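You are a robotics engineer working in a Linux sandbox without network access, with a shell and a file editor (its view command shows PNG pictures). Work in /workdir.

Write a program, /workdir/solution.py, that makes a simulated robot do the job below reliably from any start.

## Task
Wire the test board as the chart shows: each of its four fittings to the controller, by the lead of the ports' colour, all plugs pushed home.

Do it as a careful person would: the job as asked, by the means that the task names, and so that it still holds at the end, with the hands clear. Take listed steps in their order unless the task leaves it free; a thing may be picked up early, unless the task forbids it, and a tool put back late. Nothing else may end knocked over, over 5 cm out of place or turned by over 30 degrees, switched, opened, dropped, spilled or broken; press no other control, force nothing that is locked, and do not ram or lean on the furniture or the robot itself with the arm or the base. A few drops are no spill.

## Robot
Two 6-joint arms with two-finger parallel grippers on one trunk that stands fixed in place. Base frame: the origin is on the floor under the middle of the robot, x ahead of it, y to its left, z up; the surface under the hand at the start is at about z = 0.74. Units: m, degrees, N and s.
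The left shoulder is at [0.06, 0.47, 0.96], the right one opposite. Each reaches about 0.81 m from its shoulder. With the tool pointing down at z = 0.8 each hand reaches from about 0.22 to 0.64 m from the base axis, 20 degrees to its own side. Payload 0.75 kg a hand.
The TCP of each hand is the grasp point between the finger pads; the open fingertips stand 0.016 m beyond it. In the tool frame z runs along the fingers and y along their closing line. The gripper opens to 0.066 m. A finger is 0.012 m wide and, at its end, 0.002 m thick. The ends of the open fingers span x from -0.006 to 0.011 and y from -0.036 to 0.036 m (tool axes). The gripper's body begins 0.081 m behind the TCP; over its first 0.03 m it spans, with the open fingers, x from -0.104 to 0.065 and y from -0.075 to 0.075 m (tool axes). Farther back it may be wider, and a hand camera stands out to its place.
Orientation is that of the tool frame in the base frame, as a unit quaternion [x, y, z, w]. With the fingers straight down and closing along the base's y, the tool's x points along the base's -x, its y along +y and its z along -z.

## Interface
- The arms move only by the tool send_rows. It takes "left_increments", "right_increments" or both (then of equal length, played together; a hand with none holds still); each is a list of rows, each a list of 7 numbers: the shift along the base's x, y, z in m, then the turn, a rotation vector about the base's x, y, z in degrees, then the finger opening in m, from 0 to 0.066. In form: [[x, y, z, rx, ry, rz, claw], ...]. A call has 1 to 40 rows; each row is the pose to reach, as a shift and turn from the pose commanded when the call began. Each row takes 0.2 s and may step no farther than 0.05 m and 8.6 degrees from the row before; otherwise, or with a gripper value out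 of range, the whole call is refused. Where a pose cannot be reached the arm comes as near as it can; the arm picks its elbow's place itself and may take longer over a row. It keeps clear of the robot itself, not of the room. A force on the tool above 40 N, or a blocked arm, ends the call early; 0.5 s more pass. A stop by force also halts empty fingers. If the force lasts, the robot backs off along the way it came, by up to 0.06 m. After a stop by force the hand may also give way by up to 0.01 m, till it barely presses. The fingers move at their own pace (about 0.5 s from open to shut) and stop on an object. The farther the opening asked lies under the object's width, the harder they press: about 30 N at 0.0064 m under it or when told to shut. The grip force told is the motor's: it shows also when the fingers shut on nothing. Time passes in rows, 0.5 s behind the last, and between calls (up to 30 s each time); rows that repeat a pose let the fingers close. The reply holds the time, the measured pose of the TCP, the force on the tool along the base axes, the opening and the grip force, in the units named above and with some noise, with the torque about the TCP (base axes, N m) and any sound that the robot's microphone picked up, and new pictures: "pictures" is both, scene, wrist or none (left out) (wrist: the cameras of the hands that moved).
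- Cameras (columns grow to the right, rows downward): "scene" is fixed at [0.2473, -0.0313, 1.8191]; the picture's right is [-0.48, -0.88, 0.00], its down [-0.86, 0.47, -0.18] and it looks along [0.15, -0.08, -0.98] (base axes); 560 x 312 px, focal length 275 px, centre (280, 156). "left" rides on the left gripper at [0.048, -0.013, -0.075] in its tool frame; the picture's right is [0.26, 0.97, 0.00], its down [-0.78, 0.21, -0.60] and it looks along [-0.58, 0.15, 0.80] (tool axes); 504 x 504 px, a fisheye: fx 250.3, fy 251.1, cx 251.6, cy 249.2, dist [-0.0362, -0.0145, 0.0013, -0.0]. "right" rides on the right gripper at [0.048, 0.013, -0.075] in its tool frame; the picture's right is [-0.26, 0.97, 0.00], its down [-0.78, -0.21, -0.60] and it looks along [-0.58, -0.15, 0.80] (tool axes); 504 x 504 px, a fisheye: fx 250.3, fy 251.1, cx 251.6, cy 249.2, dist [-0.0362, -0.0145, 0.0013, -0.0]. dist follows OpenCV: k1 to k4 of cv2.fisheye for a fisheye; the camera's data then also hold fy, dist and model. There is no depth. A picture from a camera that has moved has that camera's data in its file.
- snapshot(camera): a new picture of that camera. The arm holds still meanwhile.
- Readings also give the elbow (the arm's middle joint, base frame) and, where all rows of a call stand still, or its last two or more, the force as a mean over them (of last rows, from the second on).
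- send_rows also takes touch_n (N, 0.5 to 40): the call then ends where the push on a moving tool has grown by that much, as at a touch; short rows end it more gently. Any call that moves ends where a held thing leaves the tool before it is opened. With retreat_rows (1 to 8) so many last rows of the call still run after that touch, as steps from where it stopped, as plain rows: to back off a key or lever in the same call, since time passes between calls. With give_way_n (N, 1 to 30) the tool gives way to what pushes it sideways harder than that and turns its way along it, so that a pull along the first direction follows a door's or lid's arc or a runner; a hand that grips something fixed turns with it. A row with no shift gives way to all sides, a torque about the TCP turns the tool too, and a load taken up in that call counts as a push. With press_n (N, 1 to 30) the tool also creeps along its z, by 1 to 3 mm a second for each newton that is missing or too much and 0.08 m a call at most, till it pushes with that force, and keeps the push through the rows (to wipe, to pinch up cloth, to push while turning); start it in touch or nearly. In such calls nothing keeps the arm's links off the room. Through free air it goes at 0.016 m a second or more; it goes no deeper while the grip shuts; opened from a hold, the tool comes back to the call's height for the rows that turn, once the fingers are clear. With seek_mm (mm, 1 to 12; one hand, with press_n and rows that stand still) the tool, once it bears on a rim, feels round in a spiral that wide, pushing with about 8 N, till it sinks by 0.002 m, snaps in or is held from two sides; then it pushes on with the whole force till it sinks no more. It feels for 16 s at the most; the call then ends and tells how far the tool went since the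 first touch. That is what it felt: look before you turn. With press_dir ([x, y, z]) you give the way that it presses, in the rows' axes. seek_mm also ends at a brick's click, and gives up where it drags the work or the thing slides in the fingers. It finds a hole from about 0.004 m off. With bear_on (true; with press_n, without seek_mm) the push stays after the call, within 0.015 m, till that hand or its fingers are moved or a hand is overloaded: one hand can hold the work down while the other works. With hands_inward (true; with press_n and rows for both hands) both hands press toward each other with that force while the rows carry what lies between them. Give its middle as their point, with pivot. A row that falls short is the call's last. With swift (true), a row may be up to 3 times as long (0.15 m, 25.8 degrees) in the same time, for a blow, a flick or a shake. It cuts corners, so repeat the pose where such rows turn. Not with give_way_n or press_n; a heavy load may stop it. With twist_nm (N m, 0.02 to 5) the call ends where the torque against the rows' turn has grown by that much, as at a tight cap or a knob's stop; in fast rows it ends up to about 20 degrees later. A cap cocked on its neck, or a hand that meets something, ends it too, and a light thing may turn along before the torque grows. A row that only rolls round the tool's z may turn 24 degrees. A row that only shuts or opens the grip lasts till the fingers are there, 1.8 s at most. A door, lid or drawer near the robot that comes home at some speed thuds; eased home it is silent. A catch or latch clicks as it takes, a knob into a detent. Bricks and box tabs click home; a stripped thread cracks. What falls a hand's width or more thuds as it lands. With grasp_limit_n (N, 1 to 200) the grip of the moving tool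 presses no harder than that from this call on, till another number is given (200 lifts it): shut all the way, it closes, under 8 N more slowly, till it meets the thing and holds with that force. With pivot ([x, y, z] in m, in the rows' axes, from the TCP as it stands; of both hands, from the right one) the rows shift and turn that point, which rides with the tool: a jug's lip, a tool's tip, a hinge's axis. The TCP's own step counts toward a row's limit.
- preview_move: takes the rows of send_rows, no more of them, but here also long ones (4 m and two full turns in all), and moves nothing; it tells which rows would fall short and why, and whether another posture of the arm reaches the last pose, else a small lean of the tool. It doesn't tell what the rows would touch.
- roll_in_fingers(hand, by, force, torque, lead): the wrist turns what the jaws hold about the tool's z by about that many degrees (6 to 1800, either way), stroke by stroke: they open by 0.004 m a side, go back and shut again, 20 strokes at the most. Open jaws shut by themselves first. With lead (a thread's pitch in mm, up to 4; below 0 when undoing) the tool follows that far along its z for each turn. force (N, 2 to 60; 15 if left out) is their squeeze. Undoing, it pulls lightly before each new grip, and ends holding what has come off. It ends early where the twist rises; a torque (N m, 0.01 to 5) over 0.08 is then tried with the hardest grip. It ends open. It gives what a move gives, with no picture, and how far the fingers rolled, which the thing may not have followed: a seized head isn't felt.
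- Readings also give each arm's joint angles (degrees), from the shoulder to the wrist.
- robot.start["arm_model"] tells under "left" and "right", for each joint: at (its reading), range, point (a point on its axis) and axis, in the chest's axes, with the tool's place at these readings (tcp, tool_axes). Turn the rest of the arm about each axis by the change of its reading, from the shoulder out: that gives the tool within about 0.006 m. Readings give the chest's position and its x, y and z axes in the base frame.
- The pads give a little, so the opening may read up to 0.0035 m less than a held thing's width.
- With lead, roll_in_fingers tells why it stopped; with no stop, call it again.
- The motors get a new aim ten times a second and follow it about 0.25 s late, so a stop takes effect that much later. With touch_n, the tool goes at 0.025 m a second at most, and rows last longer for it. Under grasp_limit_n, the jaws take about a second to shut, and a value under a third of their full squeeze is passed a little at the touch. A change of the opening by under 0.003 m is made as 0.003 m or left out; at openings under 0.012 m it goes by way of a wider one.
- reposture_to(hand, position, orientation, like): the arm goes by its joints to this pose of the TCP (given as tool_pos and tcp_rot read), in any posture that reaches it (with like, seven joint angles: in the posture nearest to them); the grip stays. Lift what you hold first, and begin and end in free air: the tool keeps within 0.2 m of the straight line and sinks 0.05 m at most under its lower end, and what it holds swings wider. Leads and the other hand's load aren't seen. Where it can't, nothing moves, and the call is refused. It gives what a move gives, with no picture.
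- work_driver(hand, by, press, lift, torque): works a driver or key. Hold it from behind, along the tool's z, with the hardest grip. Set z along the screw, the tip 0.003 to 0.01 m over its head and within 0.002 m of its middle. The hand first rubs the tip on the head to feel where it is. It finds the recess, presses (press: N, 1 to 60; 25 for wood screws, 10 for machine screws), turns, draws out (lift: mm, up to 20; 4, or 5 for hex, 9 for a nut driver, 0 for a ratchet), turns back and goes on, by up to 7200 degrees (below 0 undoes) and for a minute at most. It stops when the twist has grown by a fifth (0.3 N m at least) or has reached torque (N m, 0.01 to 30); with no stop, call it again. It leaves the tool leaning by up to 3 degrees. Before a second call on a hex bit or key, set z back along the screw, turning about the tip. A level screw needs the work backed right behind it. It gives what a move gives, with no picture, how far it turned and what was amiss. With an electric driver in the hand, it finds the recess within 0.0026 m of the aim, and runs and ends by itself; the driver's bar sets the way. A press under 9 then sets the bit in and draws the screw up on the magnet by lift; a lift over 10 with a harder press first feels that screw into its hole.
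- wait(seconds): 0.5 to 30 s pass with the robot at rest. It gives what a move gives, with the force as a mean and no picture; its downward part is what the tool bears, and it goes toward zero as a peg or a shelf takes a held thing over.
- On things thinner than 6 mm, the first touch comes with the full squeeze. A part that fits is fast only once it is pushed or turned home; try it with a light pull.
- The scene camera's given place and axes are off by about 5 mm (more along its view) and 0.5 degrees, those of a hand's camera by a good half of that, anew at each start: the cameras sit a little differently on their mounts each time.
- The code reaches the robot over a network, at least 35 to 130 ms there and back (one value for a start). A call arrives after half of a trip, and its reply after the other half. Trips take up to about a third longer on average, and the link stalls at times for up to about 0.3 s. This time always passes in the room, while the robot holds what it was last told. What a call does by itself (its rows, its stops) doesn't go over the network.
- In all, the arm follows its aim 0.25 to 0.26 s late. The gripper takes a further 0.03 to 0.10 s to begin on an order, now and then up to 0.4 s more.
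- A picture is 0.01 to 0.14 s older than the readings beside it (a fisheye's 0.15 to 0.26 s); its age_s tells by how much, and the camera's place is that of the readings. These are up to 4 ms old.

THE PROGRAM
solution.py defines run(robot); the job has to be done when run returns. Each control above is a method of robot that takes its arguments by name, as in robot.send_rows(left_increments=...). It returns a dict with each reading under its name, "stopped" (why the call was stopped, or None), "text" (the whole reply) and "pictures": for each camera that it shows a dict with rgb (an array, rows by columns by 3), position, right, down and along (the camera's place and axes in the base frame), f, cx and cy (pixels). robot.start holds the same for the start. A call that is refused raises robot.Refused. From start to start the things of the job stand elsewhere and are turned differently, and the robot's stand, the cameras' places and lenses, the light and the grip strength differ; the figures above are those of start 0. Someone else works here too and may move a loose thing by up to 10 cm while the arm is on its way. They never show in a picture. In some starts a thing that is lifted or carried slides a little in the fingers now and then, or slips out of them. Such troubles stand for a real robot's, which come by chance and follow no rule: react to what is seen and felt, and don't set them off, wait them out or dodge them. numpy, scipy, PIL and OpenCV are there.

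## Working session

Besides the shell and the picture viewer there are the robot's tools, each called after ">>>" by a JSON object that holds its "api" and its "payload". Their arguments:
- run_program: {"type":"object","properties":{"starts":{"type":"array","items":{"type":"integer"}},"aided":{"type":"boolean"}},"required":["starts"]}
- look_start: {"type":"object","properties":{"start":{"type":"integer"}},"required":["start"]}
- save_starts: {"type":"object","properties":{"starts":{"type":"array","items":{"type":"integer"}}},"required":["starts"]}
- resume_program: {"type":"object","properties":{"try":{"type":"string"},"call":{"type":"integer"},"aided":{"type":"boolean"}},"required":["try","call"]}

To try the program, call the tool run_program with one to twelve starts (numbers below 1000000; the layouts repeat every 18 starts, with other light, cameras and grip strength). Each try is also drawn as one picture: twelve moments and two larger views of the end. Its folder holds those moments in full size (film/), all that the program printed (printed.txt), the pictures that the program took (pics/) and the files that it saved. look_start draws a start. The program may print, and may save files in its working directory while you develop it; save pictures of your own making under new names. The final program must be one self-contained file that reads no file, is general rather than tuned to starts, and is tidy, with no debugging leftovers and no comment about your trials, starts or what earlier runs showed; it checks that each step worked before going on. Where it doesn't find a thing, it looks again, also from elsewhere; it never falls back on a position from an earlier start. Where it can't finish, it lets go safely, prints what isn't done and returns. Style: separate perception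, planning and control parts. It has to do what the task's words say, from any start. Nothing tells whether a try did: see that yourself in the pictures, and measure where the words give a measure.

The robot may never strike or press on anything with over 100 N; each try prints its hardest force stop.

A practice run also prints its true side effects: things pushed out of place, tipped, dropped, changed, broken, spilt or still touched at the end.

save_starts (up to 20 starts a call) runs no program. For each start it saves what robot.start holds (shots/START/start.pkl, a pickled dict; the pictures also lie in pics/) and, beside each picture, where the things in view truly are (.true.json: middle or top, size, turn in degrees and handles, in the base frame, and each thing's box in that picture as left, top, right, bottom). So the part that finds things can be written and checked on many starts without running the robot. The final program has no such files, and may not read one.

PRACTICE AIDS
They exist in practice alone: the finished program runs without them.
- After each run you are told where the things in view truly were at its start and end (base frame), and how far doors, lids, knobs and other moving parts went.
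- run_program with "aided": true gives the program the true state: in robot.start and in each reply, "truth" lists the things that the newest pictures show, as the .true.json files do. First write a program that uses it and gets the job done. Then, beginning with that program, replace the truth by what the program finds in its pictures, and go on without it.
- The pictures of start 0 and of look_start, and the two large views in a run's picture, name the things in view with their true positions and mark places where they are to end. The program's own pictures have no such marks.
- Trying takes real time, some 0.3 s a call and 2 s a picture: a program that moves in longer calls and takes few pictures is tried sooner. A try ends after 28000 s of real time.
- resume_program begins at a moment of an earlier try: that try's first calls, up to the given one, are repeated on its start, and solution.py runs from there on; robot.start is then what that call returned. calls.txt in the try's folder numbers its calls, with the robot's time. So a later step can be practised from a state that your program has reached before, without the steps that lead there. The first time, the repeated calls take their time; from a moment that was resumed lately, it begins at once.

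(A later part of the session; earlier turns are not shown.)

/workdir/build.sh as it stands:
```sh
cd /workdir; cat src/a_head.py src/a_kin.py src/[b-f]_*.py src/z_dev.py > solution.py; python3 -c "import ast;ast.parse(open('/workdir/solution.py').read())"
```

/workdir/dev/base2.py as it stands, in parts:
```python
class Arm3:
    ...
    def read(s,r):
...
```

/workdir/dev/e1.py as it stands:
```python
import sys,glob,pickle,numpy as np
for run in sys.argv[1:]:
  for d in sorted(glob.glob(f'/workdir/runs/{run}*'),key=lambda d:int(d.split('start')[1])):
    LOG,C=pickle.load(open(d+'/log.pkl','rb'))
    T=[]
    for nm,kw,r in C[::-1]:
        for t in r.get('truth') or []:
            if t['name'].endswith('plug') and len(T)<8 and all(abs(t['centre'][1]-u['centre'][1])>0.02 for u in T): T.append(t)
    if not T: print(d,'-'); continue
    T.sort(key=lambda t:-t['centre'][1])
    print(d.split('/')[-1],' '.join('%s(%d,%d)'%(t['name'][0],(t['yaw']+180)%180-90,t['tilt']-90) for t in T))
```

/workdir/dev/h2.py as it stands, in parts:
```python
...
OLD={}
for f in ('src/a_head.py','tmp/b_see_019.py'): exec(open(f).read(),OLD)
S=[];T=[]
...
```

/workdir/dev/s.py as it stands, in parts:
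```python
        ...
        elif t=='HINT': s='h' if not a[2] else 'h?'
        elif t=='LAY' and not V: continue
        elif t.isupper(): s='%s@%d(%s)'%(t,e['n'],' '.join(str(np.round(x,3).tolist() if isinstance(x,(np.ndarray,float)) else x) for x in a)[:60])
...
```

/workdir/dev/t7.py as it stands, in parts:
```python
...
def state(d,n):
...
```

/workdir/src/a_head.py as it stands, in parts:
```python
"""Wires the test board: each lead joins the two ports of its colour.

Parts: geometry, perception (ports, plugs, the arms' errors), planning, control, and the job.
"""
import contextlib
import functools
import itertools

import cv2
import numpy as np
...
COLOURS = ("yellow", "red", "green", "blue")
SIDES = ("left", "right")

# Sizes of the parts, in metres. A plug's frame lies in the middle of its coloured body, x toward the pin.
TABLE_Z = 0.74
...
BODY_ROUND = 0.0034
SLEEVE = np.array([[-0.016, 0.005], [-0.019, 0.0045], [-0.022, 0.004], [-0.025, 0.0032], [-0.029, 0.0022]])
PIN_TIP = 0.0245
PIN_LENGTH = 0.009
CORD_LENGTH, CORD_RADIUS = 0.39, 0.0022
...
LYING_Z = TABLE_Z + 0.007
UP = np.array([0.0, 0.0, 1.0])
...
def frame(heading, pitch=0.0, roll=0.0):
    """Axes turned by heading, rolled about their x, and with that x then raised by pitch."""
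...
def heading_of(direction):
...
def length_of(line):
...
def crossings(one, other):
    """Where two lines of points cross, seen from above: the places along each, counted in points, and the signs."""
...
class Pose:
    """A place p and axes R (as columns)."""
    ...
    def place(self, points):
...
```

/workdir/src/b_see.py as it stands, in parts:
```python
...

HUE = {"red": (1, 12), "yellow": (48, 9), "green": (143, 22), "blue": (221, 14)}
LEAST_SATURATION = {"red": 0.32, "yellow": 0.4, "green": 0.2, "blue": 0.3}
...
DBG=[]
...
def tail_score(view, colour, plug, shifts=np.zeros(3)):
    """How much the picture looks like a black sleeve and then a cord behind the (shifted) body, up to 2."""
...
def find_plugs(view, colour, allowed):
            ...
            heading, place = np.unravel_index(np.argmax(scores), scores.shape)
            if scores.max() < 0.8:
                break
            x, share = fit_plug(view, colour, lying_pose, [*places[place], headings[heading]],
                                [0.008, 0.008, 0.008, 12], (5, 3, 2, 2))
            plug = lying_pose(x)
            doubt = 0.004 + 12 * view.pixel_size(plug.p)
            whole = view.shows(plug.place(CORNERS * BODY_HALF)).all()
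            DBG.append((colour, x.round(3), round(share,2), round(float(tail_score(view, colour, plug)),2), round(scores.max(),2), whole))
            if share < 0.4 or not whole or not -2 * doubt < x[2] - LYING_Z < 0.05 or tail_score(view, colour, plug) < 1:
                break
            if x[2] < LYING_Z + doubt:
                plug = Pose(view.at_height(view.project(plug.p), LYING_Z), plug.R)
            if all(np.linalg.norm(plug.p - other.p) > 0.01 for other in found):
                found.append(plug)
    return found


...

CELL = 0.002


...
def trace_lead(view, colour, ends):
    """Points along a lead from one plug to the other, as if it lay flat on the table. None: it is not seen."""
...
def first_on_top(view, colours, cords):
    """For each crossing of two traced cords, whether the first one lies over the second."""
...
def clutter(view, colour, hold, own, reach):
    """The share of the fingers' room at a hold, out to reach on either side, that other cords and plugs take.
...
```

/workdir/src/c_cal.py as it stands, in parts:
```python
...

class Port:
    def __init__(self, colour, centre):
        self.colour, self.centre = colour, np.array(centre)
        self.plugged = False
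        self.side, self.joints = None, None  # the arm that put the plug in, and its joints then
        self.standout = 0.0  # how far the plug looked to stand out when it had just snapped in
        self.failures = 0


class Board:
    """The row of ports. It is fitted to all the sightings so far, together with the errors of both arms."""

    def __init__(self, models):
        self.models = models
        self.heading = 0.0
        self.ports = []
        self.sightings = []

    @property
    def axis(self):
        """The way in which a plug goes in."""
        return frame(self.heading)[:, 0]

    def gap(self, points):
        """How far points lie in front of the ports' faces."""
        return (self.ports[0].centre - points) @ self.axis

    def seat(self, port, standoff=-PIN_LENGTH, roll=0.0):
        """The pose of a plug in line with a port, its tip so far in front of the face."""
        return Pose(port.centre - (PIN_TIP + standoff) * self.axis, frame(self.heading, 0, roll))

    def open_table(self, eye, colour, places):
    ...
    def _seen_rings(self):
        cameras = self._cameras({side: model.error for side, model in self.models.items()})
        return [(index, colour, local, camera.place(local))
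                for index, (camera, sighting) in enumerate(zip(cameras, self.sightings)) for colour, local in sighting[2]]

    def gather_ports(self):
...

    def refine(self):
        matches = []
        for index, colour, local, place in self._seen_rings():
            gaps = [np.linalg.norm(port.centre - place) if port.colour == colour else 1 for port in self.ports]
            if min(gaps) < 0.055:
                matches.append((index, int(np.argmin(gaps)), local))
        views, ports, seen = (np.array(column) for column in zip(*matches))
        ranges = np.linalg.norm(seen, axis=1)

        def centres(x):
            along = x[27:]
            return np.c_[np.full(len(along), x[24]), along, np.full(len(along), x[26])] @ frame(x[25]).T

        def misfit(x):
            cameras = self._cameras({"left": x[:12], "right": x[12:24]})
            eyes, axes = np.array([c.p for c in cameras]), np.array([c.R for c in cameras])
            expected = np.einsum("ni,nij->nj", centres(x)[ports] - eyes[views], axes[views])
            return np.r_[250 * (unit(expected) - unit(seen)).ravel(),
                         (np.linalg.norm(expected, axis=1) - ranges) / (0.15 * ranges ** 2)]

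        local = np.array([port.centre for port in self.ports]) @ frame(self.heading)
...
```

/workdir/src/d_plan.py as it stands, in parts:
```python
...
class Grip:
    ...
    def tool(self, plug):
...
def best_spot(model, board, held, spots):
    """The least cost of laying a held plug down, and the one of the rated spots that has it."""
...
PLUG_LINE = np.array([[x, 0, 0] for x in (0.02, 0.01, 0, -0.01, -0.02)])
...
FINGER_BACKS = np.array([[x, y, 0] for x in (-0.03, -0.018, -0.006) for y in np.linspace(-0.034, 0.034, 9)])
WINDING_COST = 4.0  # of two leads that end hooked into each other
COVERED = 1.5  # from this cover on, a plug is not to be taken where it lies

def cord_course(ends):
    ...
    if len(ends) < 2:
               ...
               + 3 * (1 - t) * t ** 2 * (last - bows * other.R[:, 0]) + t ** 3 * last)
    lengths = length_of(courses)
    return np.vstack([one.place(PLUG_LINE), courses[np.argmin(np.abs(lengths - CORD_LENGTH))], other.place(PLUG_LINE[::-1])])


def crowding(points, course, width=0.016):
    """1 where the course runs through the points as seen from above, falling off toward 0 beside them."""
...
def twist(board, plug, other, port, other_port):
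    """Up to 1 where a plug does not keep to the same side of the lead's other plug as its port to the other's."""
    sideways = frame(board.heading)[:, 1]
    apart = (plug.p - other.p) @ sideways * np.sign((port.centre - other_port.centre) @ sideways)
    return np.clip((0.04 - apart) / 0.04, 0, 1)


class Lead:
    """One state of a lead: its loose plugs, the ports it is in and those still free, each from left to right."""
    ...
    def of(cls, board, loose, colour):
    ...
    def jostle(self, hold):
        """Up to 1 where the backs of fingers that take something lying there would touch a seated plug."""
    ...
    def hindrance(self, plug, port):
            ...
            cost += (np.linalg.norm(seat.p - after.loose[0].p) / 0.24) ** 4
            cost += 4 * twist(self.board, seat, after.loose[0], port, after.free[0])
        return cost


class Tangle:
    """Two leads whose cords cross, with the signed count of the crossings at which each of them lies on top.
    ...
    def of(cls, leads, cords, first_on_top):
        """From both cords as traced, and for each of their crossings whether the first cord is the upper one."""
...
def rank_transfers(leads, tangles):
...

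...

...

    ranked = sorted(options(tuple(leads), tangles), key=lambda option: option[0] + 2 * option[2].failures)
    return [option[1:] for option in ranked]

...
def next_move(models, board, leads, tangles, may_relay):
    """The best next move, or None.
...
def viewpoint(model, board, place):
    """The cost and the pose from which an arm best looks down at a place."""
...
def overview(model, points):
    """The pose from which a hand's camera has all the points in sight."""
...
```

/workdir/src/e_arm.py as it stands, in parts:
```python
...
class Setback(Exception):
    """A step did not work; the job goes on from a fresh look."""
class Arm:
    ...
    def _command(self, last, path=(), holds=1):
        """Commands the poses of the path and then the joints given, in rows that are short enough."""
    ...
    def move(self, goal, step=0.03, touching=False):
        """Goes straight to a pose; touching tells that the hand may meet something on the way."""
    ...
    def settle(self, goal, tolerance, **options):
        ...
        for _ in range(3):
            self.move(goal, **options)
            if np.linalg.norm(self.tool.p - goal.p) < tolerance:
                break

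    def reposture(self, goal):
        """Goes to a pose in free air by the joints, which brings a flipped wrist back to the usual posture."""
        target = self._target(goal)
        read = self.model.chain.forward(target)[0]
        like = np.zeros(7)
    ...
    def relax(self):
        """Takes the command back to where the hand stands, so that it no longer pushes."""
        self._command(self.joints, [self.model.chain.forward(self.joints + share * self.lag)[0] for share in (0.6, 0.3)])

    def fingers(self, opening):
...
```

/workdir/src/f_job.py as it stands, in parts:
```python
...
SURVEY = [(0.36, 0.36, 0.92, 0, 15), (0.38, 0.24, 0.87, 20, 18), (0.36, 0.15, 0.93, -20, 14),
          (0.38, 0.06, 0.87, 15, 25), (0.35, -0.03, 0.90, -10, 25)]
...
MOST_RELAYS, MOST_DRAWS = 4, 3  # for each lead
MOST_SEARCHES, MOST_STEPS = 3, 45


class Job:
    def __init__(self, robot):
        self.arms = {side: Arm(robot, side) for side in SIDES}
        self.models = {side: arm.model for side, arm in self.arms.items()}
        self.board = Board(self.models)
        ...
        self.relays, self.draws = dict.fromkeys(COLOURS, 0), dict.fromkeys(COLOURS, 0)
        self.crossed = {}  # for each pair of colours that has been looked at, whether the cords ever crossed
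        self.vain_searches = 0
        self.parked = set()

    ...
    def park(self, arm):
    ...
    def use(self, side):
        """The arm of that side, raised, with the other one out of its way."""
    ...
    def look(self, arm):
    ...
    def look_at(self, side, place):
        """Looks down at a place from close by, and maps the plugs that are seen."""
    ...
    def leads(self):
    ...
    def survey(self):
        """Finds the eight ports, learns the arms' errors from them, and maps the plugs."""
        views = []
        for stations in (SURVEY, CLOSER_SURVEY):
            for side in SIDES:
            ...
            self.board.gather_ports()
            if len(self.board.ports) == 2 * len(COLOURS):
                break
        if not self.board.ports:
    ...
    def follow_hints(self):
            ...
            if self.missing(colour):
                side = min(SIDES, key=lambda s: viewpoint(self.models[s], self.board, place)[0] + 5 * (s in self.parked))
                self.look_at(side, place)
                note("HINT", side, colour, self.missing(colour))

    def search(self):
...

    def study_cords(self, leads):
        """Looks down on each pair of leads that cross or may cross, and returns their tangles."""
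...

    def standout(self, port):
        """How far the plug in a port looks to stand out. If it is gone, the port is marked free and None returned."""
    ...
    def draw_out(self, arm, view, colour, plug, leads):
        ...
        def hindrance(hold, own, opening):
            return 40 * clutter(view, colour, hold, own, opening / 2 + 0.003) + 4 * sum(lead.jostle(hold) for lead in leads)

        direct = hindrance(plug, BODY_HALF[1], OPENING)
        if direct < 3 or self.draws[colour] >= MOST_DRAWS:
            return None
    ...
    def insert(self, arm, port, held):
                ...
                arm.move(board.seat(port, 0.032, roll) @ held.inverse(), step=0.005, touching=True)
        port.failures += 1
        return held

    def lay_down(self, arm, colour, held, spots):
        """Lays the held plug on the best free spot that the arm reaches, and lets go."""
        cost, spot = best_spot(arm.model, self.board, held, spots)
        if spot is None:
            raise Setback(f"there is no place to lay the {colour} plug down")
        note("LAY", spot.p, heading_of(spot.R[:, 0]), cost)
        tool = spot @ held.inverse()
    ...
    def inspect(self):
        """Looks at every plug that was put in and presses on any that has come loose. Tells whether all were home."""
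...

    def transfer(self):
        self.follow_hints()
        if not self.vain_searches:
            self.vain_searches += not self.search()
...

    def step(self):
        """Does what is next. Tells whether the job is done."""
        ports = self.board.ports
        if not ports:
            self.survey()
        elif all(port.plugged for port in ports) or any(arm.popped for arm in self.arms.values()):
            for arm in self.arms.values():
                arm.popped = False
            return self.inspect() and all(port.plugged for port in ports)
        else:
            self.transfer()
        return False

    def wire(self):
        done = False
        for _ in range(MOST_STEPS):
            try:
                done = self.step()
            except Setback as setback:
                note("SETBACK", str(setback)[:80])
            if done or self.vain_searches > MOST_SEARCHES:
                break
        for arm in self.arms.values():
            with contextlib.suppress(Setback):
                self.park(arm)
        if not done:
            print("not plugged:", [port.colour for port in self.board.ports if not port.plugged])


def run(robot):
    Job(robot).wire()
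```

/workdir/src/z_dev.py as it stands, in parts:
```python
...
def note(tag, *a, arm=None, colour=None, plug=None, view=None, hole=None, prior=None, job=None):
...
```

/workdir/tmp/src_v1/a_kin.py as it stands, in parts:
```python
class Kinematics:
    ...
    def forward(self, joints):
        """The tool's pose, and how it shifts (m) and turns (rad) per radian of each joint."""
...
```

View /workdir/tmp/a.png

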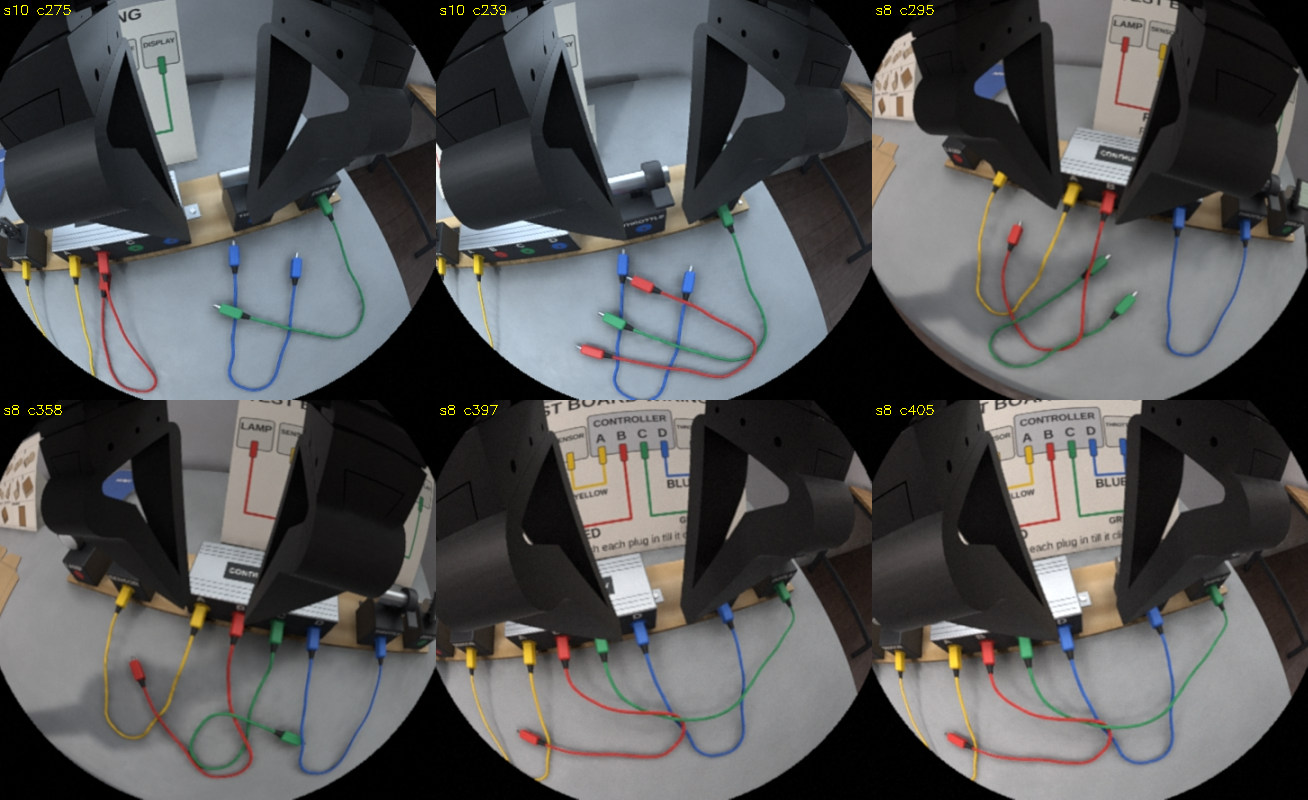

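```bash
cd /workdir; python3 - <<'EOF'
import re
def sub(f,a,b):
    s=open(f).read(); assert s.count(a)==1,(f,a,s.count(a)); open(f,'w').write(s.replace(a,b))
P='src/d_plan.py'; J='src/f_job.py'; A='src/e_arm.py'
sub(P,'''    """Up to 1 where a plug does not keep to the same side of the lead's other plug as its port to the other's."""
    sideways = frame(board.heading)[:, 1]
    apart = (plug.p - other.p) @ sideways * np.sign((port.centre - other_port.centre) @ sideways)
    return np.clip((0.04 - apart) / 0.04, 0, 1)
''','''    """1 or more where a plug is not on the same side of the lead's other plug as its port is of the other's."""
    sideways = frame(board.heading)[:, 1]
    apart = (plug.p - other.p) @ sideways * np.sign((port.centre - other_port.centre) @ sideways)
    return max((0.04 - apart) / 0.04, 0)


def cramped(board, hold):
    """Up to 1 where the backs of fingers that take something lying there would touch the board."""
    return np.clip((0.014 - board.gap(hold.place(FINGER_BACKS)).min()) / 0.008, 0, 1)
''')
sub(P,"cost += 4 * twist(self.board, seat, after.loose[0], port, after.free[0])","cost += 4 * min(twist(self.board, seat, after.loose[0], port, after.free[0]), 1)")
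sub(P,"    return [option[1:] for option in ranked]","    return [(plug, port) for _, plug, port in ranked if port.failures < MOST_FAILURES]")
sub(P,"COVERED = 1.5 ","MOST_FAILURES = 8  # after which a port is given up\nCOVERED = 1.5 ")
sub(J,'''            return 40 * clutter(view, colour, hold, own, opening / 2 + 0.003) + 4 * sum(lead.jostle(hold) for lead in leads)
''','''            misses = sum(np.linalg.norm((place - hold.p)[:2]) < 0.012 for place in self.misses)
            return (40 * clutter(view, colour, hold, own, opening / 2 + 0.003) + 20 * cramped(self.board, hold)
                    + 4 * sum(lead.jostle(hold) for lead in leads) + 4 * misses)
''')
sub(J,"if direct < 3 or self.draws[colour] >= MOST_DRAWS:","if direct < (3 if self.draws[colour] < MOST_DRAWS else 14):")
sub(J,'''            port.failures += 1
            if arm.opening == 0:''','''            port.failures += 1
            self.misses.append(arm.tool.p)
            if arm.opening == 0:''')
sub(J,"        self.crossed = {}  # for each pair of colours that has been looked at, whether the cords ever crossed\n",
"        self.misses = []  # where the hand stood when taking a plug went wrong\n        self.crossed = None  # the pairs of colours whose cords may be wound round each other\n")
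s=open(J).read(); a=s.index("    def study_cords"); b=s.index("    def standout")
s=s[:a]+'''    def tangle(self, colours, leads):
        """Looks down on two leads. Returns their tangle, or None if a cord cannot be followed."""
        points = np.vstack([lead.course for lead in leads])
        arm = self.use(min(SIDES, key=lambda s: 0.08 * (s in self.parked) - self.arms[s].sign * points[:, 1].mean()))
        arm.move(overview(arm.model, points))
        view = self.look(arm)
        cords = [trace_lead(view, colour, lead.ends) for colour, lead in zip(colours, leads)]
        if any(cord is None for cord in cords):
            note("NOTRACE", colours)
            return None
        knot = Tangle.of(leads, cords, first_on_top(view, colours, cords))
        note("KNOT", colours[0][0] + colours[1][0], len(crossings(*cords)[0]), *map(int, knot.counts), int(knot.cost))
        return knot

    def study_cords(self, leads):
        """The tangles, as they are now, of the leads that crossed when they were found."""
        first, tangles = self.crossed is None, []
        pairs = dict(zip(itertools.combinations(COLOURS, 2), itertools.combinations(leads, 2)))
        if first:
            self.crossed = [colours for colours, (one, other) in pairs.items() if crowding(one.course, other.course) > 0.05]
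        for colours in list(self.crossed):
            pair = pairs[colours]
            if all(len(lead.ends) == 2 for lead in pair) and any(lead.loose for lead in pair):
                knot = self.tangle(colours, pair)
                if knot and first and not len(crossings(*knot.cords)[0]):
                    self.crossed.remove(colours)
                elif knot:
                    tangles.append(knot)
        return tangles

'''+s[b:]
open(J,'w').write(s)
sub(A,'''            self.move(goal, **options)
            if np.linalg.norm(self.tool.p - goal.p) < tolerance:
                break
''','''            self.move(goal, **options)
            miss = np.linalg.norm(self.tool.p - goal.p)
            note("settle", miss, _)
            if miss > 0.01:
                raise Setback(f"something is in the way of the {self.side} hand")
            if miss < tolerance:
                break
''')
EOF
sh build.sh; python3 dev/t6.py | tail -14
```

```text
  [([0, 1], 0.0), ([-1, 0], 0.0)] red 482,203 -> 0 cover 0.2 0.4s
  [([0, 1], 0.0), ([-1, 0], 0.0)] green 409,63 -> 4 cover 0.0 1.1s
  [([0, 0], 0.0), ([-1, 0], 0.0)] green 413,-17 -> 7 cover 3.0 0.2s
runs/022_start16 ports y [0.4963 0.131 ]
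  [([-1, -1], 0.0)] green 450,26 ~> 410,-31 c2.0 2.2s
  [([-1, -1], 0.0)] green 437,85 -> 4 cover 0.0 0.7s
  [([-1, -1], 0.0)] red 454,223 -> 0 cover 0.0 6.4s
  [([-1, 0], 0.0)] red 432,167 ~> 411,119 c9.7 1.5s
  [([-1, 0], 0.0)] blue 442,-141 -> 5 cover 0.0 1.1s
  [([-1, 0], 0.0)] blue 409,-191 -> 6 cover 0.0 0.4s
  [([-1, 0], 0.0)] yellow 430,368 -> 2 cover 1.8 0.3s
  [([-1, 0], 0.0)] yellow 402,420 -> 1 cover 2.3 0.5s
  [([0, 0], 0.0)] green 410,-31 -> 7 cover 0.1 0.2s
  [([0, 0], 0.0)] red 411,119 -> 3 cover 0.2 0.6s
```

>>> {"api": "run_program", "payload": {"starts": [16,34,26,28,33,6], "aided": true}}

```text
start 16: the program ran to its end; ended at 639 s after 426 calls; force stops 0; side effects: none; picture: runs/024_start16/film.png
truly, at the start (base frame, m): red lead middle [0.336, 0.248, 0.744]; red plug middle [0.451, 0.228, 0.747], turned -112.0 degrees; red plug middle [0.43, 0.172, 0.747], turned -116.0 degrees; yellow lead middle [0.315, 0.338, 0.744]; yellow plug middle [0.4, 0.423, 0.747], turned -58.0 degrees; yellow plug middle [0.428, 0.371, 0.747], turned -62.0 degrees; blue lead middle [0.329, -0.098, 0.743]; blue plug middle [0.409, -0.186, 0.747], turned -123.0 degrees; blue plug middle [0.442, -0.136, 0.747], turned -123.0 degrees; green lead middle [0.33, 0.036, 0.743]; green plug middle [0.448, 0.031, 0.747], turned -78.0 degrees; green plug middle [0.436, 0.09, 0.747], turned -78.0 degrees; wiring chart middle [0.722, 0.183, 0.873], turned -87.0 degrees
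truly, at the end (base frame, m): red lead middle [0.391, 0.273, 0.765]; red plug middle [0.479, 0.41, 0.779], turned -89.0 degrees; red plug middle [0.479, 0.135, 0.779], turned -91.0 degrees; yellow lead middle [0.369, 0.245, 0.758]; yellow plug middle [0.479, 0.3, 0.779], turned -90.0 degrees; yellow plug middle [0.479, 0.185, 0.779], turned -90.0 degrees; blue lead middle [0.368, -0.022, 0.761]; blue plug middle [0.479, -0.08, 0.78], turned -91.0 degrees; blue plug middle [0.479, 0.035, 0.779], turned -90.0 degrees; green lead middle [0.392, -0.051, 0.766]; green plug middle [0.479, -0.19, 0.779], turned -90.0 degrees; green plug middle [0.479, 0.085, 0.779], turned -90.0 degrees; brown box lid flap middle [0.375, 0.683, 0.741], turned to 0.0 degrees (shut 90.0, open 0.0); brown box lid middle [0.375, 0.784, 0.741], turned to 0.0 degrees (shut 90.0, open 0.0)
truly, parts that move: brown box lid flap turns from 90 (shut) to 0 (open) degrees: 0 at the start, 0 to 0 on the way, 0 at the end; brown box right lid wing turns from 90 (shut) to 0 (open) degrees: 0 at the start, 0 to 0 on the way, 0 at the end; brown box lid turns from 90 (shut) to 0 (open) degrees: 0 at the start, 0 to 0 on the way, 0 at the end; brown box left lid wing turns from 90 (shut) to 0 (open) degrees: 0 at the start, 0 to 0 on the way, 0 at the end

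start 34: the program ran to its end; ended at 655 s after 427 calls; force stops 0; side effects: none; picture: runs/024_start34/film.png
truly, at the start (base frame, m): red lead middle [0.336, 0.248, 0.744]; red plug middle [0.451, 0.228, 0.747], turned -112.0 degrees; red plug middle [0.43, 0.172, 0.747], turned -116.0 degrees; yellow lead middle [0.315, 0.338, 0.744]; yellow plug middle [0.4, 0.423, 0.747], turned -58.0 degrees; yellow plug middle [0.428, 0.371, 0.747], turned -62.0 degrees; blue lead middle [0.329, -0.098, 0.743]; blue plug middle [0.409, -0.186, 0.747], turned -123.0 degrees; blue plug middle [0.442, -0.136, 0.747], turned -123.0 degrees; green lead middle [0.33, 0.036, 0.743]; green plug middle [0.448, 0.031, 0.747], turned -78.0 degrees; green plug middle [0.436, 0.09, 0.747], turned -78.0 degrees; wiring chart middle [0.722, 0.183, 0.873], turned -87.0 degrees; brown box lid flap middle [0.375, 0.683, 0.741], turned to 0.0 degrees (shut 90.0, open 0.0)
truly, at the end (base frame, m): red lead middle [0.391, 0.273, 0.764]; red plug middle [0.479, 0.41, 0.779], turned -90.0 degrees; red plug middle [0.479, 0.135, 0.778], turned -90.0 degrees; yellow lead middle [0.368, 0.245, 0.757]; yellow plug middle [0.479, 0.3, 0.779], turned -90.0 degrees; yellow plug middle [0.479, 0.185, 0.779], turned -90.0 degrees; blue lead middle [0.368, -0.023, 0.759]; blue plug middle [0.479, -0.08, 0.779], turned -90.0 degrees; blue plug middle [0.479, 0.035, 0.778], turned -90.0 degrees; green lead middle [0.392, -0.051, 0.764]; green plug middle [0.479, -0.19, 0.779], turned -91.0 degrees; green plug middle [0.479, 0.085, 0.778], turned -90.0 degrees; brown box lid flap middle [0.375, 0.683, 0.741], turned to 0.0 degrees (shut 90.0, open 0.0); brown box right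 lid wing middle [0.264, 0.781, 0.741], turned to 0.0 degrees (shut 90.0, open 0.0); brown box lid middle [0.375, 0.784, 0.741], turned to 0.0 degrees (shut 90.0, open 0.0)
truly, parts that move: brown box lid flap turns from 90 (shut) to 0 (open) degrees: 0 at the start, 0 to 0 on the way, 0 at the end; brown box lid turns from 90 (shut) to 0 (open) degrees: 0 at the start, 0 to 0 on the way, 0 at the end; brown box right lid wing turns from 90 (shut) to 0 (open) degrees: 0 at the start, 0 to 0 on the way, 0 at the end; brown box left lid wing turns from 90 (shut) to 0 (open) degrees: 0 at the start, 0 to 0 on the way, 0 at the end

start 26: the program ran to its end; ended at 737 s after 485 calls; force stops 0; side effects: none; picture: runs/024_start26/film.png
truly, at the start (base frame, m): red lead middle [0.292, -0.03, 0.744]; red plug middle [0.366, 0.063, 0.747], turned -55.0 degrees; red plug middle [0.402, 0.014, 0.747], turned -54.0 degrees; yellow lead middle [0.342, 0.233, 0.743]; yellow plug middle [0.413, 0.329, 0.747], turned -51.0 degrees; yellow plug middle [0.45, 0.282, 0.747], turned -51.0 degrees; blue lead middle [0.296, -0.182, 0.743]; blue plug middle [0.412, -0.208, 0.747], turned -88.0 degrees; blue plug middle [0.41, -0.148, 0.747], turned -88.0 degrees; green lead middle [0.275, -0.058, 0.746]; green plug middle [0.381, -0.105, 0.747], turned -98.0 degrees; green plug middle [0.395, -0.049, 0.747], turned -95.0 degrees
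truly, at the end (base frame, m): red lead middle [0.391, 0.172, 0.764]; red plug middle [0.479, 0.31, 0.779], turned -90.0 degrees; red plug middle [0.479, 0.035, 0.779], turned -90.0 degrees; yellow lead middle [0.368, 0.143, 0.759]; yellow plug middle [0.479, 0.2, 0.778], turned -90.0 degrees; yellow plug middle [0.479, 0.085, 0.779], turned -90.0 degrees; blue lead middle [0.368, -0.121, 0.758]; blue plug middle [0.479, -0.18, 0.778], turned -90.0 degrees; blue plug middle [0.479, -0.065, 0.778], turned -90.0 degrees; green lead middle [0.392, -0.151, 0.766]; green plug middle [0.479, -0.29, 0.778], turned -91.0 degrees; green plug middle [0.479, -0.015, 0.779], turned -90.0 degrees; brown box lid flap middle [0.375, 0.583, 0.741], turned to 0.0 degrees (shut 90.0, open 0.0); brown box right lid wing middle [0.264, 0.681, 0.741], turned to 0.0 degrees (shut 90.0, open 0.0); brown box lid middle [0.375, 0.684, 0.741], turned to 0.0 degrees (shut 90.0, open 0.0); brown box left lid wing middle [0.486, 0.681, 0.741], turned to 0.0 degrees (shut 90.0, open 0.0)
truly, parts that move: brown box lid flap turns from 90 (shut) to 0 (open) degrees: 0 at the start, 0 to 0 on the way, 0 at the end; brown box lid turns from 90 (shut) to 0 (open) degrees: 0 at the start, 0 to 0 on the way, 0 at the end; brown box right lid wing turns from 90 (shut) to 0 (open) degrees: 0 at the start, 0 to 0 on the way, 0 at the end; brown box left lid wing turns from 90 (shut) to 0 (open) degrees: 0 at the start, 0 to 0 on the way, 0 at the end; brown box right back ear turns from 90 (shut) to 0 (open) degrees: 0 at the start, 0 to 0 on the way, 0 at the end

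start 28: the program ran to its end; ended at 768 s after 504 calls; force stops 0; side effects: none; picture: runs/024_start28/film.png
truly, at the start (base frame, m): red lead middle [0.342, -0.026, 0.745]; red plug middle [0.42, 0.069, 0.747], turned -53.0 degrees; red plug middle [0.449, 0.016, 0.747], turned -52.0 degrees; yellow lead middle [0.283, 0.259, 0.743]; yellow plug middle [0.399, 0.284, 0.747], turned -93.0 degrees; yellow plug middle [0.397, 0.224, 0.747], turned -93.0 degrees; blue lead middle [0.325, -0.139, 0.743]; blue plug middle [0.414, -0.217, 0.747], turned -118.0 degrees; blue plug middle [0.442, -0.164, 0.747], turned -118.0 degrees; green lead middle [0.311, -0.049, 0.744]; green plug middle [0.424, -0.086, 0.747], turned -96.0 degrees; green plug middle [0.427, -0.028, 0.747], turned -92.0 degrees
truly, at the end (base frame, m): red lead middle [0.391, 0.177, 0.764]; red plug middle [0.479, 0.31, 0.778], turned -90.0 degrees; red plug middle [0.479, 0.035, 0.778], turned -90.0 degrees; yellow lead middle [0.368, 0.144, 0.757]; yellow plug middle [0.479, 0.2, 0.779], turned -90.0 degrees; yellow plug middle [0.479, 0.085, 0.779], turned -90.0 degrees; blue lead middle [0.368, -0.123, 0.758]; blue plug middle [0.479, -0.18, 0.779], turned -90.0 degrees; blue plug middle [0.479, -0.065, 0.779], turned -90.0 degrees; green lead middle [0.391, -0.153, 0.766]; green plug middle [0.479, -0.29, 0.778], turned -90.0 degrees; green plug middle [0.479, -0.015, 0.779], turned -89.0 degrees; brown box lid flap middle [0.375, 0.583, 0.741], turned to 0.0 degrees (shut 90.0, open 0.0); brown box right lid wing middle [0.264, 0.681, 0.741], turned to 0.0 degrees (shut 90.0, open 0.0); brown box lid middle [0.375, 0.684, 0.741], turned to 0.0 degrees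 (shut 90.0, open 0.0); brown box left lid wing middle [0.486, 0.681, 0.741], turned to 0.0 degrees (shut 90.0, open 0.0)
truly, parts that move: brown box lid flap turns from 90 (shut) to 0 (open) degrees: 0 at the start, 0 to 0 on the way, 0 at the end; brown box lid turns from 90 (shut) to 0 (open) degrees: 0 at the start, 0 to 0 on the way, 0 at the end; brown box right lid wing turns from 90 (shut) to 0 (open) degrees: 0 at the start, 0 to 0 on the way, 0 at the end; brown box left lid wing turns from 90 (shut) to 0 (open) degrees: 0 at the start, 0 to 0 on the way, 0 at the end

start 33: the program ran to its end; ended at 742 s after 457 calls; force stops 0; side effects: none; picture: runs/024_start33/film.png
truly, at the start (base frame, m): red lead middle [0.371, 0.054, 0.743]; red plug middle [0.456, 0.139, 0.747], turned -65.0 degrees; red plug middle [0.485, 0.084, 0.747], turned -55.0 degrees; yellow lead middle [0.261, 0.185, 0.743]; yellow plug middle [0.356, 0.256, 0.747], turned -68.0 degrees; yellow plug middle [0.379, 0.201, 0.747], turned -68.0 degrees; blue lead middle [0.347, -0.057, 0.744]; blue plug middle [0.424, -0.149, 0.747], turned -123.0 degrees; blue plug middle [0.458, -0.097, 0.747], turned -125.0 degrees; green lead middle [0.293, 0.032, 0.745]; green plug middle [0.409, -0.02, 0.747], turned -99.0 degrees; green plug middle [0.404, 0.06, 0.747], turned -102.0 degrees
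truly, at the end (base frame, m): red lead middle [0.441, 0.223, 0.763]; red plug middle [0.529, 0.36, 0.779], turned -90.0 degrees; red plug middle [0.529, 0.085, 0.778], turned -90.0 degrees; yellow lead middle [0.418, 0.195, 0.758]; yellow plug middle [0.529, 0.251, 0.778], turned -91.0 degrees; yellow plug middle [0.529, 0.135, 0.778], turned -90.0 degrees; blue lead middle [0.418, -0.073, 0.758]; blue plug middle [0.528, -0.13, 0.778], turned -90.0 degrees; blue plug middle [0.529, -0.015, 0.778], turned -90.0 degrees; green lead middle [0.444, -0.104, 0.766]; green plug middle [0.529, -0.24, 0.779], turned 93.0 degrees; green plug middle [0.529, 0.035, 0.779], turned 88.0 degrees; brown box lid flap middle [0.425, 0.633, 0.741], turned to 0.0 degrees (shut 90.0, open 0.0); brown box right lid wing middle [0.314, 0.731, 0.741], turned to 0.0 degrees (shut 90.0, open 0.0); brown box lid middle [0.425, 0.735, 0.741], turned to 0.0 degrees (shut 90.0, open 0.0)
truly, parts that move: brown box lid flap turns from 90 (shut) to 0 (open) degrees: 0 at the start, 0 to 0 on the way, 0 at the end; brown box right lid wing turns from 90 (shut) to 0 (open) degrees: 0 at the start, 0 to 0 on the way, 0 at the end; brown box lid turns from 90 (shut) to 0 (open) degrees: 0 at the start, 0 to 0 on the way, 0 at the end; brown box left lid wing turns from 90 (shut) to 0 (open) degrees: 0 at the start, 0 to 0 on the way, 0 at the end

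start 6: the program ran to its end; ended at 581 s after 393 calls; force stops 0; side effects: none; picture: runs/024_start6/film.png
truly, at the start (base frame, m): red lead middle [0.351, -0.05, 0.743]; red plug middle [0.45, 0.015, 0.747], turned -72.0 degrees; red plug middle [0.469, -0.042, 0.747], turned -72.0 degrees; yellow lead middle [0.32, 0.228, 0.743]; yellow plug middle [0.434, 0.261, 0.747], turned -89.0 degrees; yellow plug middle [0.436, 0.201, 0.747], turned -89.0 degrees; blue lead middle [0.273, -0.25, 0.743]; blue plug middle [0.391, -0.267, 0.747], turned -84.0 degrees; blue plug middle [0.385, -0.208, 0.747], turned -84.0 degrees; green lead middle [0.288, -0.103, 0.744]; green plug middle [0.406, -0.101, 0.747], turned -74.0 degrees; green plug middle [0.39, -0.043, 0.747], turned -75.0 degrees
truly, at the end (base frame, m): red lead middle [0.441, 0.122, 0.763]; red plug middle [0.529, 0.26, 0.778], turned -90.0 degrees; red plug middle [0.529, -0.015, 0.779], turned -90.0 degrees; yellow lead middle [0.417, 0.092, 0.758]; yellow plug middle [0.528, 0.15, 0.778], turned -89.0 degrees; yellow plug middle [0.529, 0.035, 0.778], turned -90.0 degrees; blue lead middle [0.418, -0.172, 0.76]; blue plug middle [0.529, -0.23, 0.779], turned -91.0 degrees; blue plug middle [0.529, -0.115, 0.779], turned -90.0 degrees; green lead middle [0.442, -0.202, 0.765]; green plug middle [0.529, -0.34, 0.779], turned -90.0 degrees; green plug middle [0.529, -0.065, 0.779], turned -90.0 degrees; brown box lid flap middle [0.425, 0.533, 0.741], turned to 0.0 degrees (shut 90.0, open 0.0); brown box lid middle [0.425, 0.635, 0.741], turned to 0.0 degrees (shut 90.0, open 0.0); brown box left lid wing middle [0.536, 0.631, 0.741], turned to 0.0 degrees (shut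 90.0, open 0.0)
truly, parts that move: brown box lid flap turns from 90 (shut) to 0 (open) degrees: 0 at the start, 0 to 0 on the way, 0 at the end; brown box right lid wing turns from 90 (shut) to 0 (open) degrees: 0 at the start, 0 to 0 on the way, 0 at the end; brown box lid turns from 90 (shut) to 0 (open) degrees: 0 at the start, 0 to 0 on the way, 0 at the end; brown box left lid wing turns from 90 (shut) to 0 (open) degrees: 0 at the start, 0 to 0 on the way, 0 at the end; brown box back wall turns from 90 (shut) to 0 (open) degrees: -0 at the start, -0 to -0 on the way, -0 at the end
```

```bash
cd /workdir; sed -i "s/        elif t=='LAY' and not V: continue/        elif t in ('LAY','KNOT','NOTRACE','CORDW') and not V: continue/" dev/s.py; python3 dev/s.py 024; python3 dev/e1.py 024; cat > dev/p2.py <<'EOF'
import sys,glob,pickle,numpy as np
M=[]
for run in sys.argv[1:]:
  for d in glob.glob(f'/workdir/runs/{run}*'):
    LOG,C=pickle.load(open(d+'/log.pkl','rb')); M+=[(e['a'][0]*1000,e['a'][1]) for e in LOG if e['tag']=='settle']
M=np.array(M)
for k in range(3): print(k,(M[:,1]==k).sum(),np.percentile(M[M[:,1]==k,0],[50,90,99,100]).round(1))
EOF
python3 dev/p2.py 024
```

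```text
024_start6 392 |g~ h |r~ h |b +15 |b +12 |g +15 |y +24 |y +12 |r DRAW@267(red 3.3 7.2 0.04 10) +12 |g +12 |r +12 END@392(8 y-1,-1) ## 
024_start16 425 |g~ h |g +12 |r +12 h |r~ h |y +12 |y DRAW@184(yellow 5.8 1.3 0.058 0) h |y +15 |b +15 |b +12 |g +15 |r DRAW@357(red 14.0 8.1 0.04 10) h |r +12 END@425(8 ) ## 
024_start26 484 |g~ h? h |r~ TRACKED@50(red 1.0) h |r~ h |g~ h |r~ TRACKED@118(red 0.0) MOVED@118(red) h |r~ h |r +15 |y +15 |g +18 |y +12 |g~ h |b +12 |b +12 |g +12 |r +12 END@484(8 ) ## 
024_start28 503 |g~ h? h |r~ TRACKED@55(red 1.0) h |y +15 |y +12 |g +15 h |g~ DRAW@196(green 5.0 7.4 0.04 10) h |r~ TRACKED@220(red 0.0) MOVED@220(red) |g~ h |r TRACKED@248(red 0.0) MOVED@248(red) |r +15 |b +15 |g~ h |b +18 |r DRAW@387(red 3.5 2.5 0.094 10) h |g +15 |r +15 END@503(8 ) ## 
024_start33 456 |r~ h |b +12 |b +12 |g~ DRAW@137(green 4.4 5.9 0.076 20) SETBACK@149(the green plug does not sit in the fingers as it should) h? h |y +15 h |y +12 y:1.3 |g~ h |r +12 |r +15 |g DRAW@341(green 6.0 1.8 0.076 10) h |g +12 |g +12 END@456(8 b-1,-1) ## 
024_start34 426 |g~ h |g +15 |r +12 h |r~ h |y +15 |y DRAW@184(yellow 5.7 1.4 0.058 0) h |y +12 |b +15 |b +15 |g +15 |r DRAW@359(red 11.4 8.6 0.04 10) h |r +15 END@426(8 ) ## 
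024_start6 r(0,2) y(1,2) y(0,3) r(0,0) g(0,1) b(0,-1) b(-1,-1) g(0,1)
024_start16 r(1,1) y(0,0) y(0,0) r(-1,1) g(0,-1) b(0,1) b(-1,-2) g(0,0)
024_start26 r(0,0) y(0,2) y(0,1) r(0,1) g(0,-1) b(0,2) b(0,2) g(-1,2)
024_start28 r(0,3) y(0,0) y(0,1) r(0,2) g(1,0) b(0,1) b(0,1) g(0,2)
024_start33 r(0,1) y(-1,3) y(0,2) r(0,2) g(-2,0) b(0,2) b(0,2) g(3,0)
024_start34 r(0,1) y(0,1) y(0,1) r(0,2) g(0,2) b(0,1) b(0,1) g(-1,0)
0 122 [2.  3.6 6.7 7.8]
1 75 [1.5 3.  4.8 6.1]
2 34 [1.7 3.5 4.1 4.1]
```

```bash
cd /workdir; python3 - <<'EOF'
def sub(f,a,b):
    s=open(f).read(); assert s.count(a)==1,(f,a,s.count(a)); open(f,'w').write(s.replace(a,b))
H='src/a_head.py'; B='src/b_see.py'; C='src/c_cal.py'; P='src/d_plan.py'; J='src/f_job.py'; A='src/e_arm.py'
sub(H,'''"""Wires the test board: each lead joins the two ports of its colour.

Parts: geometry, perception (ports, plugs, the arms' errors), planning, control, and the job.
"""''','''"""Wires the test board: each lead joins the two ports of its colour.

The hand cameras find the ports and the plugs; the ports' rings also serve to measure the errors of the arms.
One plug at a time is then taken, measured in the fingers, lined up with its port and pushed until it snaps in.
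Plugs are moved aside first where cords would cover them or wind round each other. At the end all are inspected.

The parts, in order: geometry, perception, planning, control, and the job that ties them together.
Lengths are in metres and angles in degrees.
"""''')
sub(H,"# Sizes of the parts, in metres. A plug's","# Sizes of the parts. A plug's")
sub(H,"[-0.029, 0.0022]])\n","[-0.029, 0.0022]])  # x, radius\n")
sub(B,"DBG=[]\n","")
sub(B,"            DBG.append((colour, x.round(3), round(share,2), round(float(tail_score(view, colour, plug)),2), round(scores.max(),2), whole))\n","")
sub(B,"CELL = 0.002\n","CELL = 0.002  # of the grid on which a cord is followed\n")
sub(B,'HUE = {"red": (1, 12), "yellow": (48, 9), "green": (143, 22), "blue": (221, 14)}','HUE = {"red": (1, 12), "yellow": (48, 9), "green": (143, 22), "blue": (221, 14)}  # middle, half width')
sub(C,'''        return [(index, colour, local, camera.place(local))
                for index, (camera, sighting) in enumerate(zip(cameras, self.sightings)) for colour, local in sighting[2]]
''','''        return [(index, colour, local, cameras[index].place(local))
                for index, (_, _, rings) in enumerate(self.sightings) for colour, local in rings]
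''')
sub(C,"    def refine(self):\n",'    def refine(self):\n        """Fits the row of ports and the errors of both arms to all the rings seen so far."""\n')
sub(C,"class Port:\n",'class Port:\n    """A socket on the board, and what is known of the plug in it."""\n\n')
sub(C,'''    @property
    def axis(self):''','''    @property
    def complete(self):
        return len(self.ports) == 2 * len(COLOURS)

    @property
    def axis(self):''')
sub(P,'''    lengths = length_of(courses)
    return np.vstack([one.place(PLUG_LINE), courses[np.argmin(np.abs(lengths - CORD_LENGTH))], other.place(PLUG_LINE[::-1])])
''','''    course = courses[np.argmin(np.abs(length_of(courses) - CORD_LENGTH))]
    return np.vstack([one.place(PLUG_LINE), course, other.place(PLUG_LINE[::-1])])
''')
sub(A,"if miss > 0.01:","if miss > 0.011:")
sub(A,'''        self._command(self.joints, [self.model.chain.forward(self.joints + share * self.lag)[0] for share in (0.6, 0.3)])
''','''        path = [self.model.chain.forward(self.joints + share * self.lag)[0] for share in (0.6, 0.3)]
        self._command(self.joints, path)
''')
sub(J,"MOST_SEARCHES, MOST_STEPS = 3, 45","MOST_SURVEYS, MOST_SEARCHES, MOST_STEPS = 3, 3, 50")
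sub(J,"        self.vain_searches = 0\n","        self.surveys = self.vain_searches = 0\n")
sub(J,'''        views = []
        for stations in (SURVEY''','''        self.surveys += 1
        views = []
        for stations in (SURVEY''')
sub(J,"            if len(self.board.ports) == 2 * len(COLOURS):\n","            if self.board.complete:\n")
sub(J,'''                side = min(SIDES, key=lambda s: viewpoint(self.models[s], self.board, place)[0] + 5 * (s in self.parked))
                self.look_at(side, place)
''','''                side = min(SIDES, key=lambda s: viewpoint(self.models[s], self.board, place)[0]
                           + 5 * (s in self.parked))
                self.look_at(side, place)
''')
sub(J,'''            self.crossed = [colours for colours, (one, other) in pairs.items() if crowding(one.course, other.course) > 0.05]
''','''            self.crossed = [colours for colours, (one, other) in pairs.items()
                            if crowding(one.course, other.course) > 0.05]
''')
sub(J,'''        cost, spot = best_spot(arm.model, self.board, held, spots)
''','''        _, spot = best_spot(arm.model, self.board, held, spots)
''')
sub(J,'heading_of(spot.R[:, 0]), cost)','heading_of(spot.R[:, 0]))')
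sub(J,"class Job:\n",'class Job:\n    """Keeps the map of the table, and takes one checked step after another until every port has its plug."""\n\n')
sub(J,"    def transfer(self):\n",'    def transfer(self):\n        """Brings the map up to date, and makes the best next move; if there is none, maps the table anew."""\n')
s=open(J).read(); a=s.index("    def step(self):")
s=s[:a]+'''    def step(self):
        """Does what is next. Tells whether every port that was found holds its plug."""
        ports = self.board.ports
        if not ports or not self.board.complete and self.surveys < MOST_SURVEYS:
            self.survey()
        elif all(port.plugged for port in ports) or any(arm.popped for arm in self.arms.values()):
            for arm in self.arms.values():
                arm.popped = False
            return self.inspect() and all(port.plugged for port in ports)
        else:
            self.transfer()
        return False

    def wire(self):
        """Takes steps until the job is done or nothing more can be done; then clears the hands away."""
        done, trouble = False, None
        for _ in range(MOST_STEPS):
            try:
                done = self.step()
            except Setback as setback:
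                note("SETBACK", str(setback)[:80])
                trouble = setback
            if done or self.vain_searches > MOST_SEARCHES or self.surveys > MOST_SURVEYS:
                break
        for arm in self.arms.values():
            with contextlib.suppress(Setback):
                self.park(arm)
        if not (done and self.board.complete):
            self.report(trouble)

    def report(self, trouble):
        """Prints what is not done."""
        counts = {colour: sum(port.plugged for port in self.board.ports if port.colour == colour) for colour in COLOURS}
        for colour, count in counts.items():
            if count < 2:
                print(f"Not done: the {colour} lead is plugged in at {count} of its 2 ends.")
        if min(counts.values()) == 2:
            print("Not done: all plugs are in, but not all could be confirmed to be home.")
        if trouble:
            print(f"The last setback: {trouble}.")


def run(robot):
    Job(robot).wire()
'''
open(J,'w').write(s)
EOF
cat > release.py <<'EOF'
import ast,glob,re
files=['src/a_head.py','src/a_kin.py']+sorted(glob.glob('src/[b-f]_*.py'))
s='\n\n\n'.join(open(f).read().strip('\n') for f in files)+'\n'
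L=s.split('\n'); drop=set()
for n in ast.walk(ast.parse(s)):
    if isinstance(n,ast.Expr) and isinstance(n.value,ast.Call) and getattr(n.value.func,'id','')=='note': drop|=set(range(n.lineno-1,n.end_lineno))
s='\n'.join(l for i,l in enumerate(L) if i not in drop)
s=re.sub(r'\n{4,}','\n\n\n',s)
s=re.sub(r'(# -{64} [^\n]*\n)\n(def |class )',r'\1\n\n\2',s)
T=ast.parse(s); open('solution.py','w').write(s)
for i,l in enumerate(s.split('\n')):
    if len(l)>120 or l!=l.rstrip(): print('long',i+1,len(l),l[:60])
names=[n.id for n in ast.walk(T) if isinstance(n,ast.Name) and isinstance(n.ctx,ast.Load)]+[n.attr for n in ast.walk(T) if isinstance(n,ast.Attribute) and isinstance(n.ctx,ast.Load)]
for n in ast.walk(T):
    if isinstance(n,(ast.FunctionDef,ast.ClassDef)) and n.name not in names and not n.name.startswith('__') and n.name!='run': print('unused def',n.name)
    if isinstance(n,ast.Attribute) and isinstance(n.ctx,ast.Store) and n.attr not in names: print('unused attr',n.attr)
    if isinstance(n,ast.FunctionDef):
        loads={m.id for m in ast.walk(n) if isinstance(m,ast.Name) and isinstance(m.ctx,ast.Load)}
        for v in {m.id for m in ast.walk(n) if isinstance(m,ast.Name) and isinstance(m.ctx,ast.Store)}|{a.arg for a in n.args.args}:
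            if v not in loads and v not in ('_','self'): print('unused local',n.name,v)
for n in T.body:
    if isinstance(n,ast.Assign):
        for m in ast.walk(n.targets[0]):
            if isinstance(m,ast.Name) and m.id not in names: print('unused const',m.id)
print(len(s.split('\n')),'lines', 'note(' in s)
EOF
python3 release.py; python3 -m pyflakes solution.py 2>&1 | head; python3 --version
```

```text
1742 lines False
python3.13: No module named pyflakes
Python 3.13.15
```

```bash
cd /workdir; sh build.sh; cat > dev/f1.py <<'EOF'
from t7 import *
import traceback
b,models,loose,leads,TG=state('runs/024_start26',30)
rng=np.random.default_rng(int(sys.argv[1])); t0=time.time(); n=0; none=0; worst=0
while time.time()-t0<float(sys.argv[2]):
    for p in b.ports: p.plugged=rng.random()<0.4; p.failures=0
    loose={}
    for c in COLOURS:
        k=sum(p.colour==c and not p.plugged for p in b.ports); k-= (k>0 and rng.random()<0.1)
        cy=rng.uniform(-.3,.3)
        loose[c]=[Pose([rng.uniform(.28,.47),cy+rng.uniform(-.1,.1),LYING_Z],frame(rng.normal()*60)) for _ in range(k)]
    try:
        t1=time.time(); leads=[Lead.of(b,loose,c) for c in COLOURS]; TG=[]
        for A,B in itertools.combinations(leads,2):
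            if len(A.ends)==2==len(B.ends) and (A.loose or B.loose) and len(TG)<2:
                R=[np.vstack([l.ends[0].p,l.course[5:-5]*[1,1,0]+LYING_Z*UP,l.ends[1].p]) for l in (A,B)]
                k=len(crossings(*R)[0])
                if k or rng.random()<0.1: TG.append(Tangle.of((A,B),R,rng.random(k)<0.5))
        m=next_move(models,b,leads,TG,lambda c:True); n+=1; none+=m is None and any(loose.values()); worst=max(worst,time.time()-t1)
    except Exception: traceback.print_exc()
print(n,'none',none,'worst',worst)
EOF
(python3 dev/f1.py 1 240 & python3 dev/f1.py 2 240; wait) 2>&1 | tail -40
```

```text
128 none 0 worst 10.92085337638855
124 none 0 worst 10.18425178527832
```

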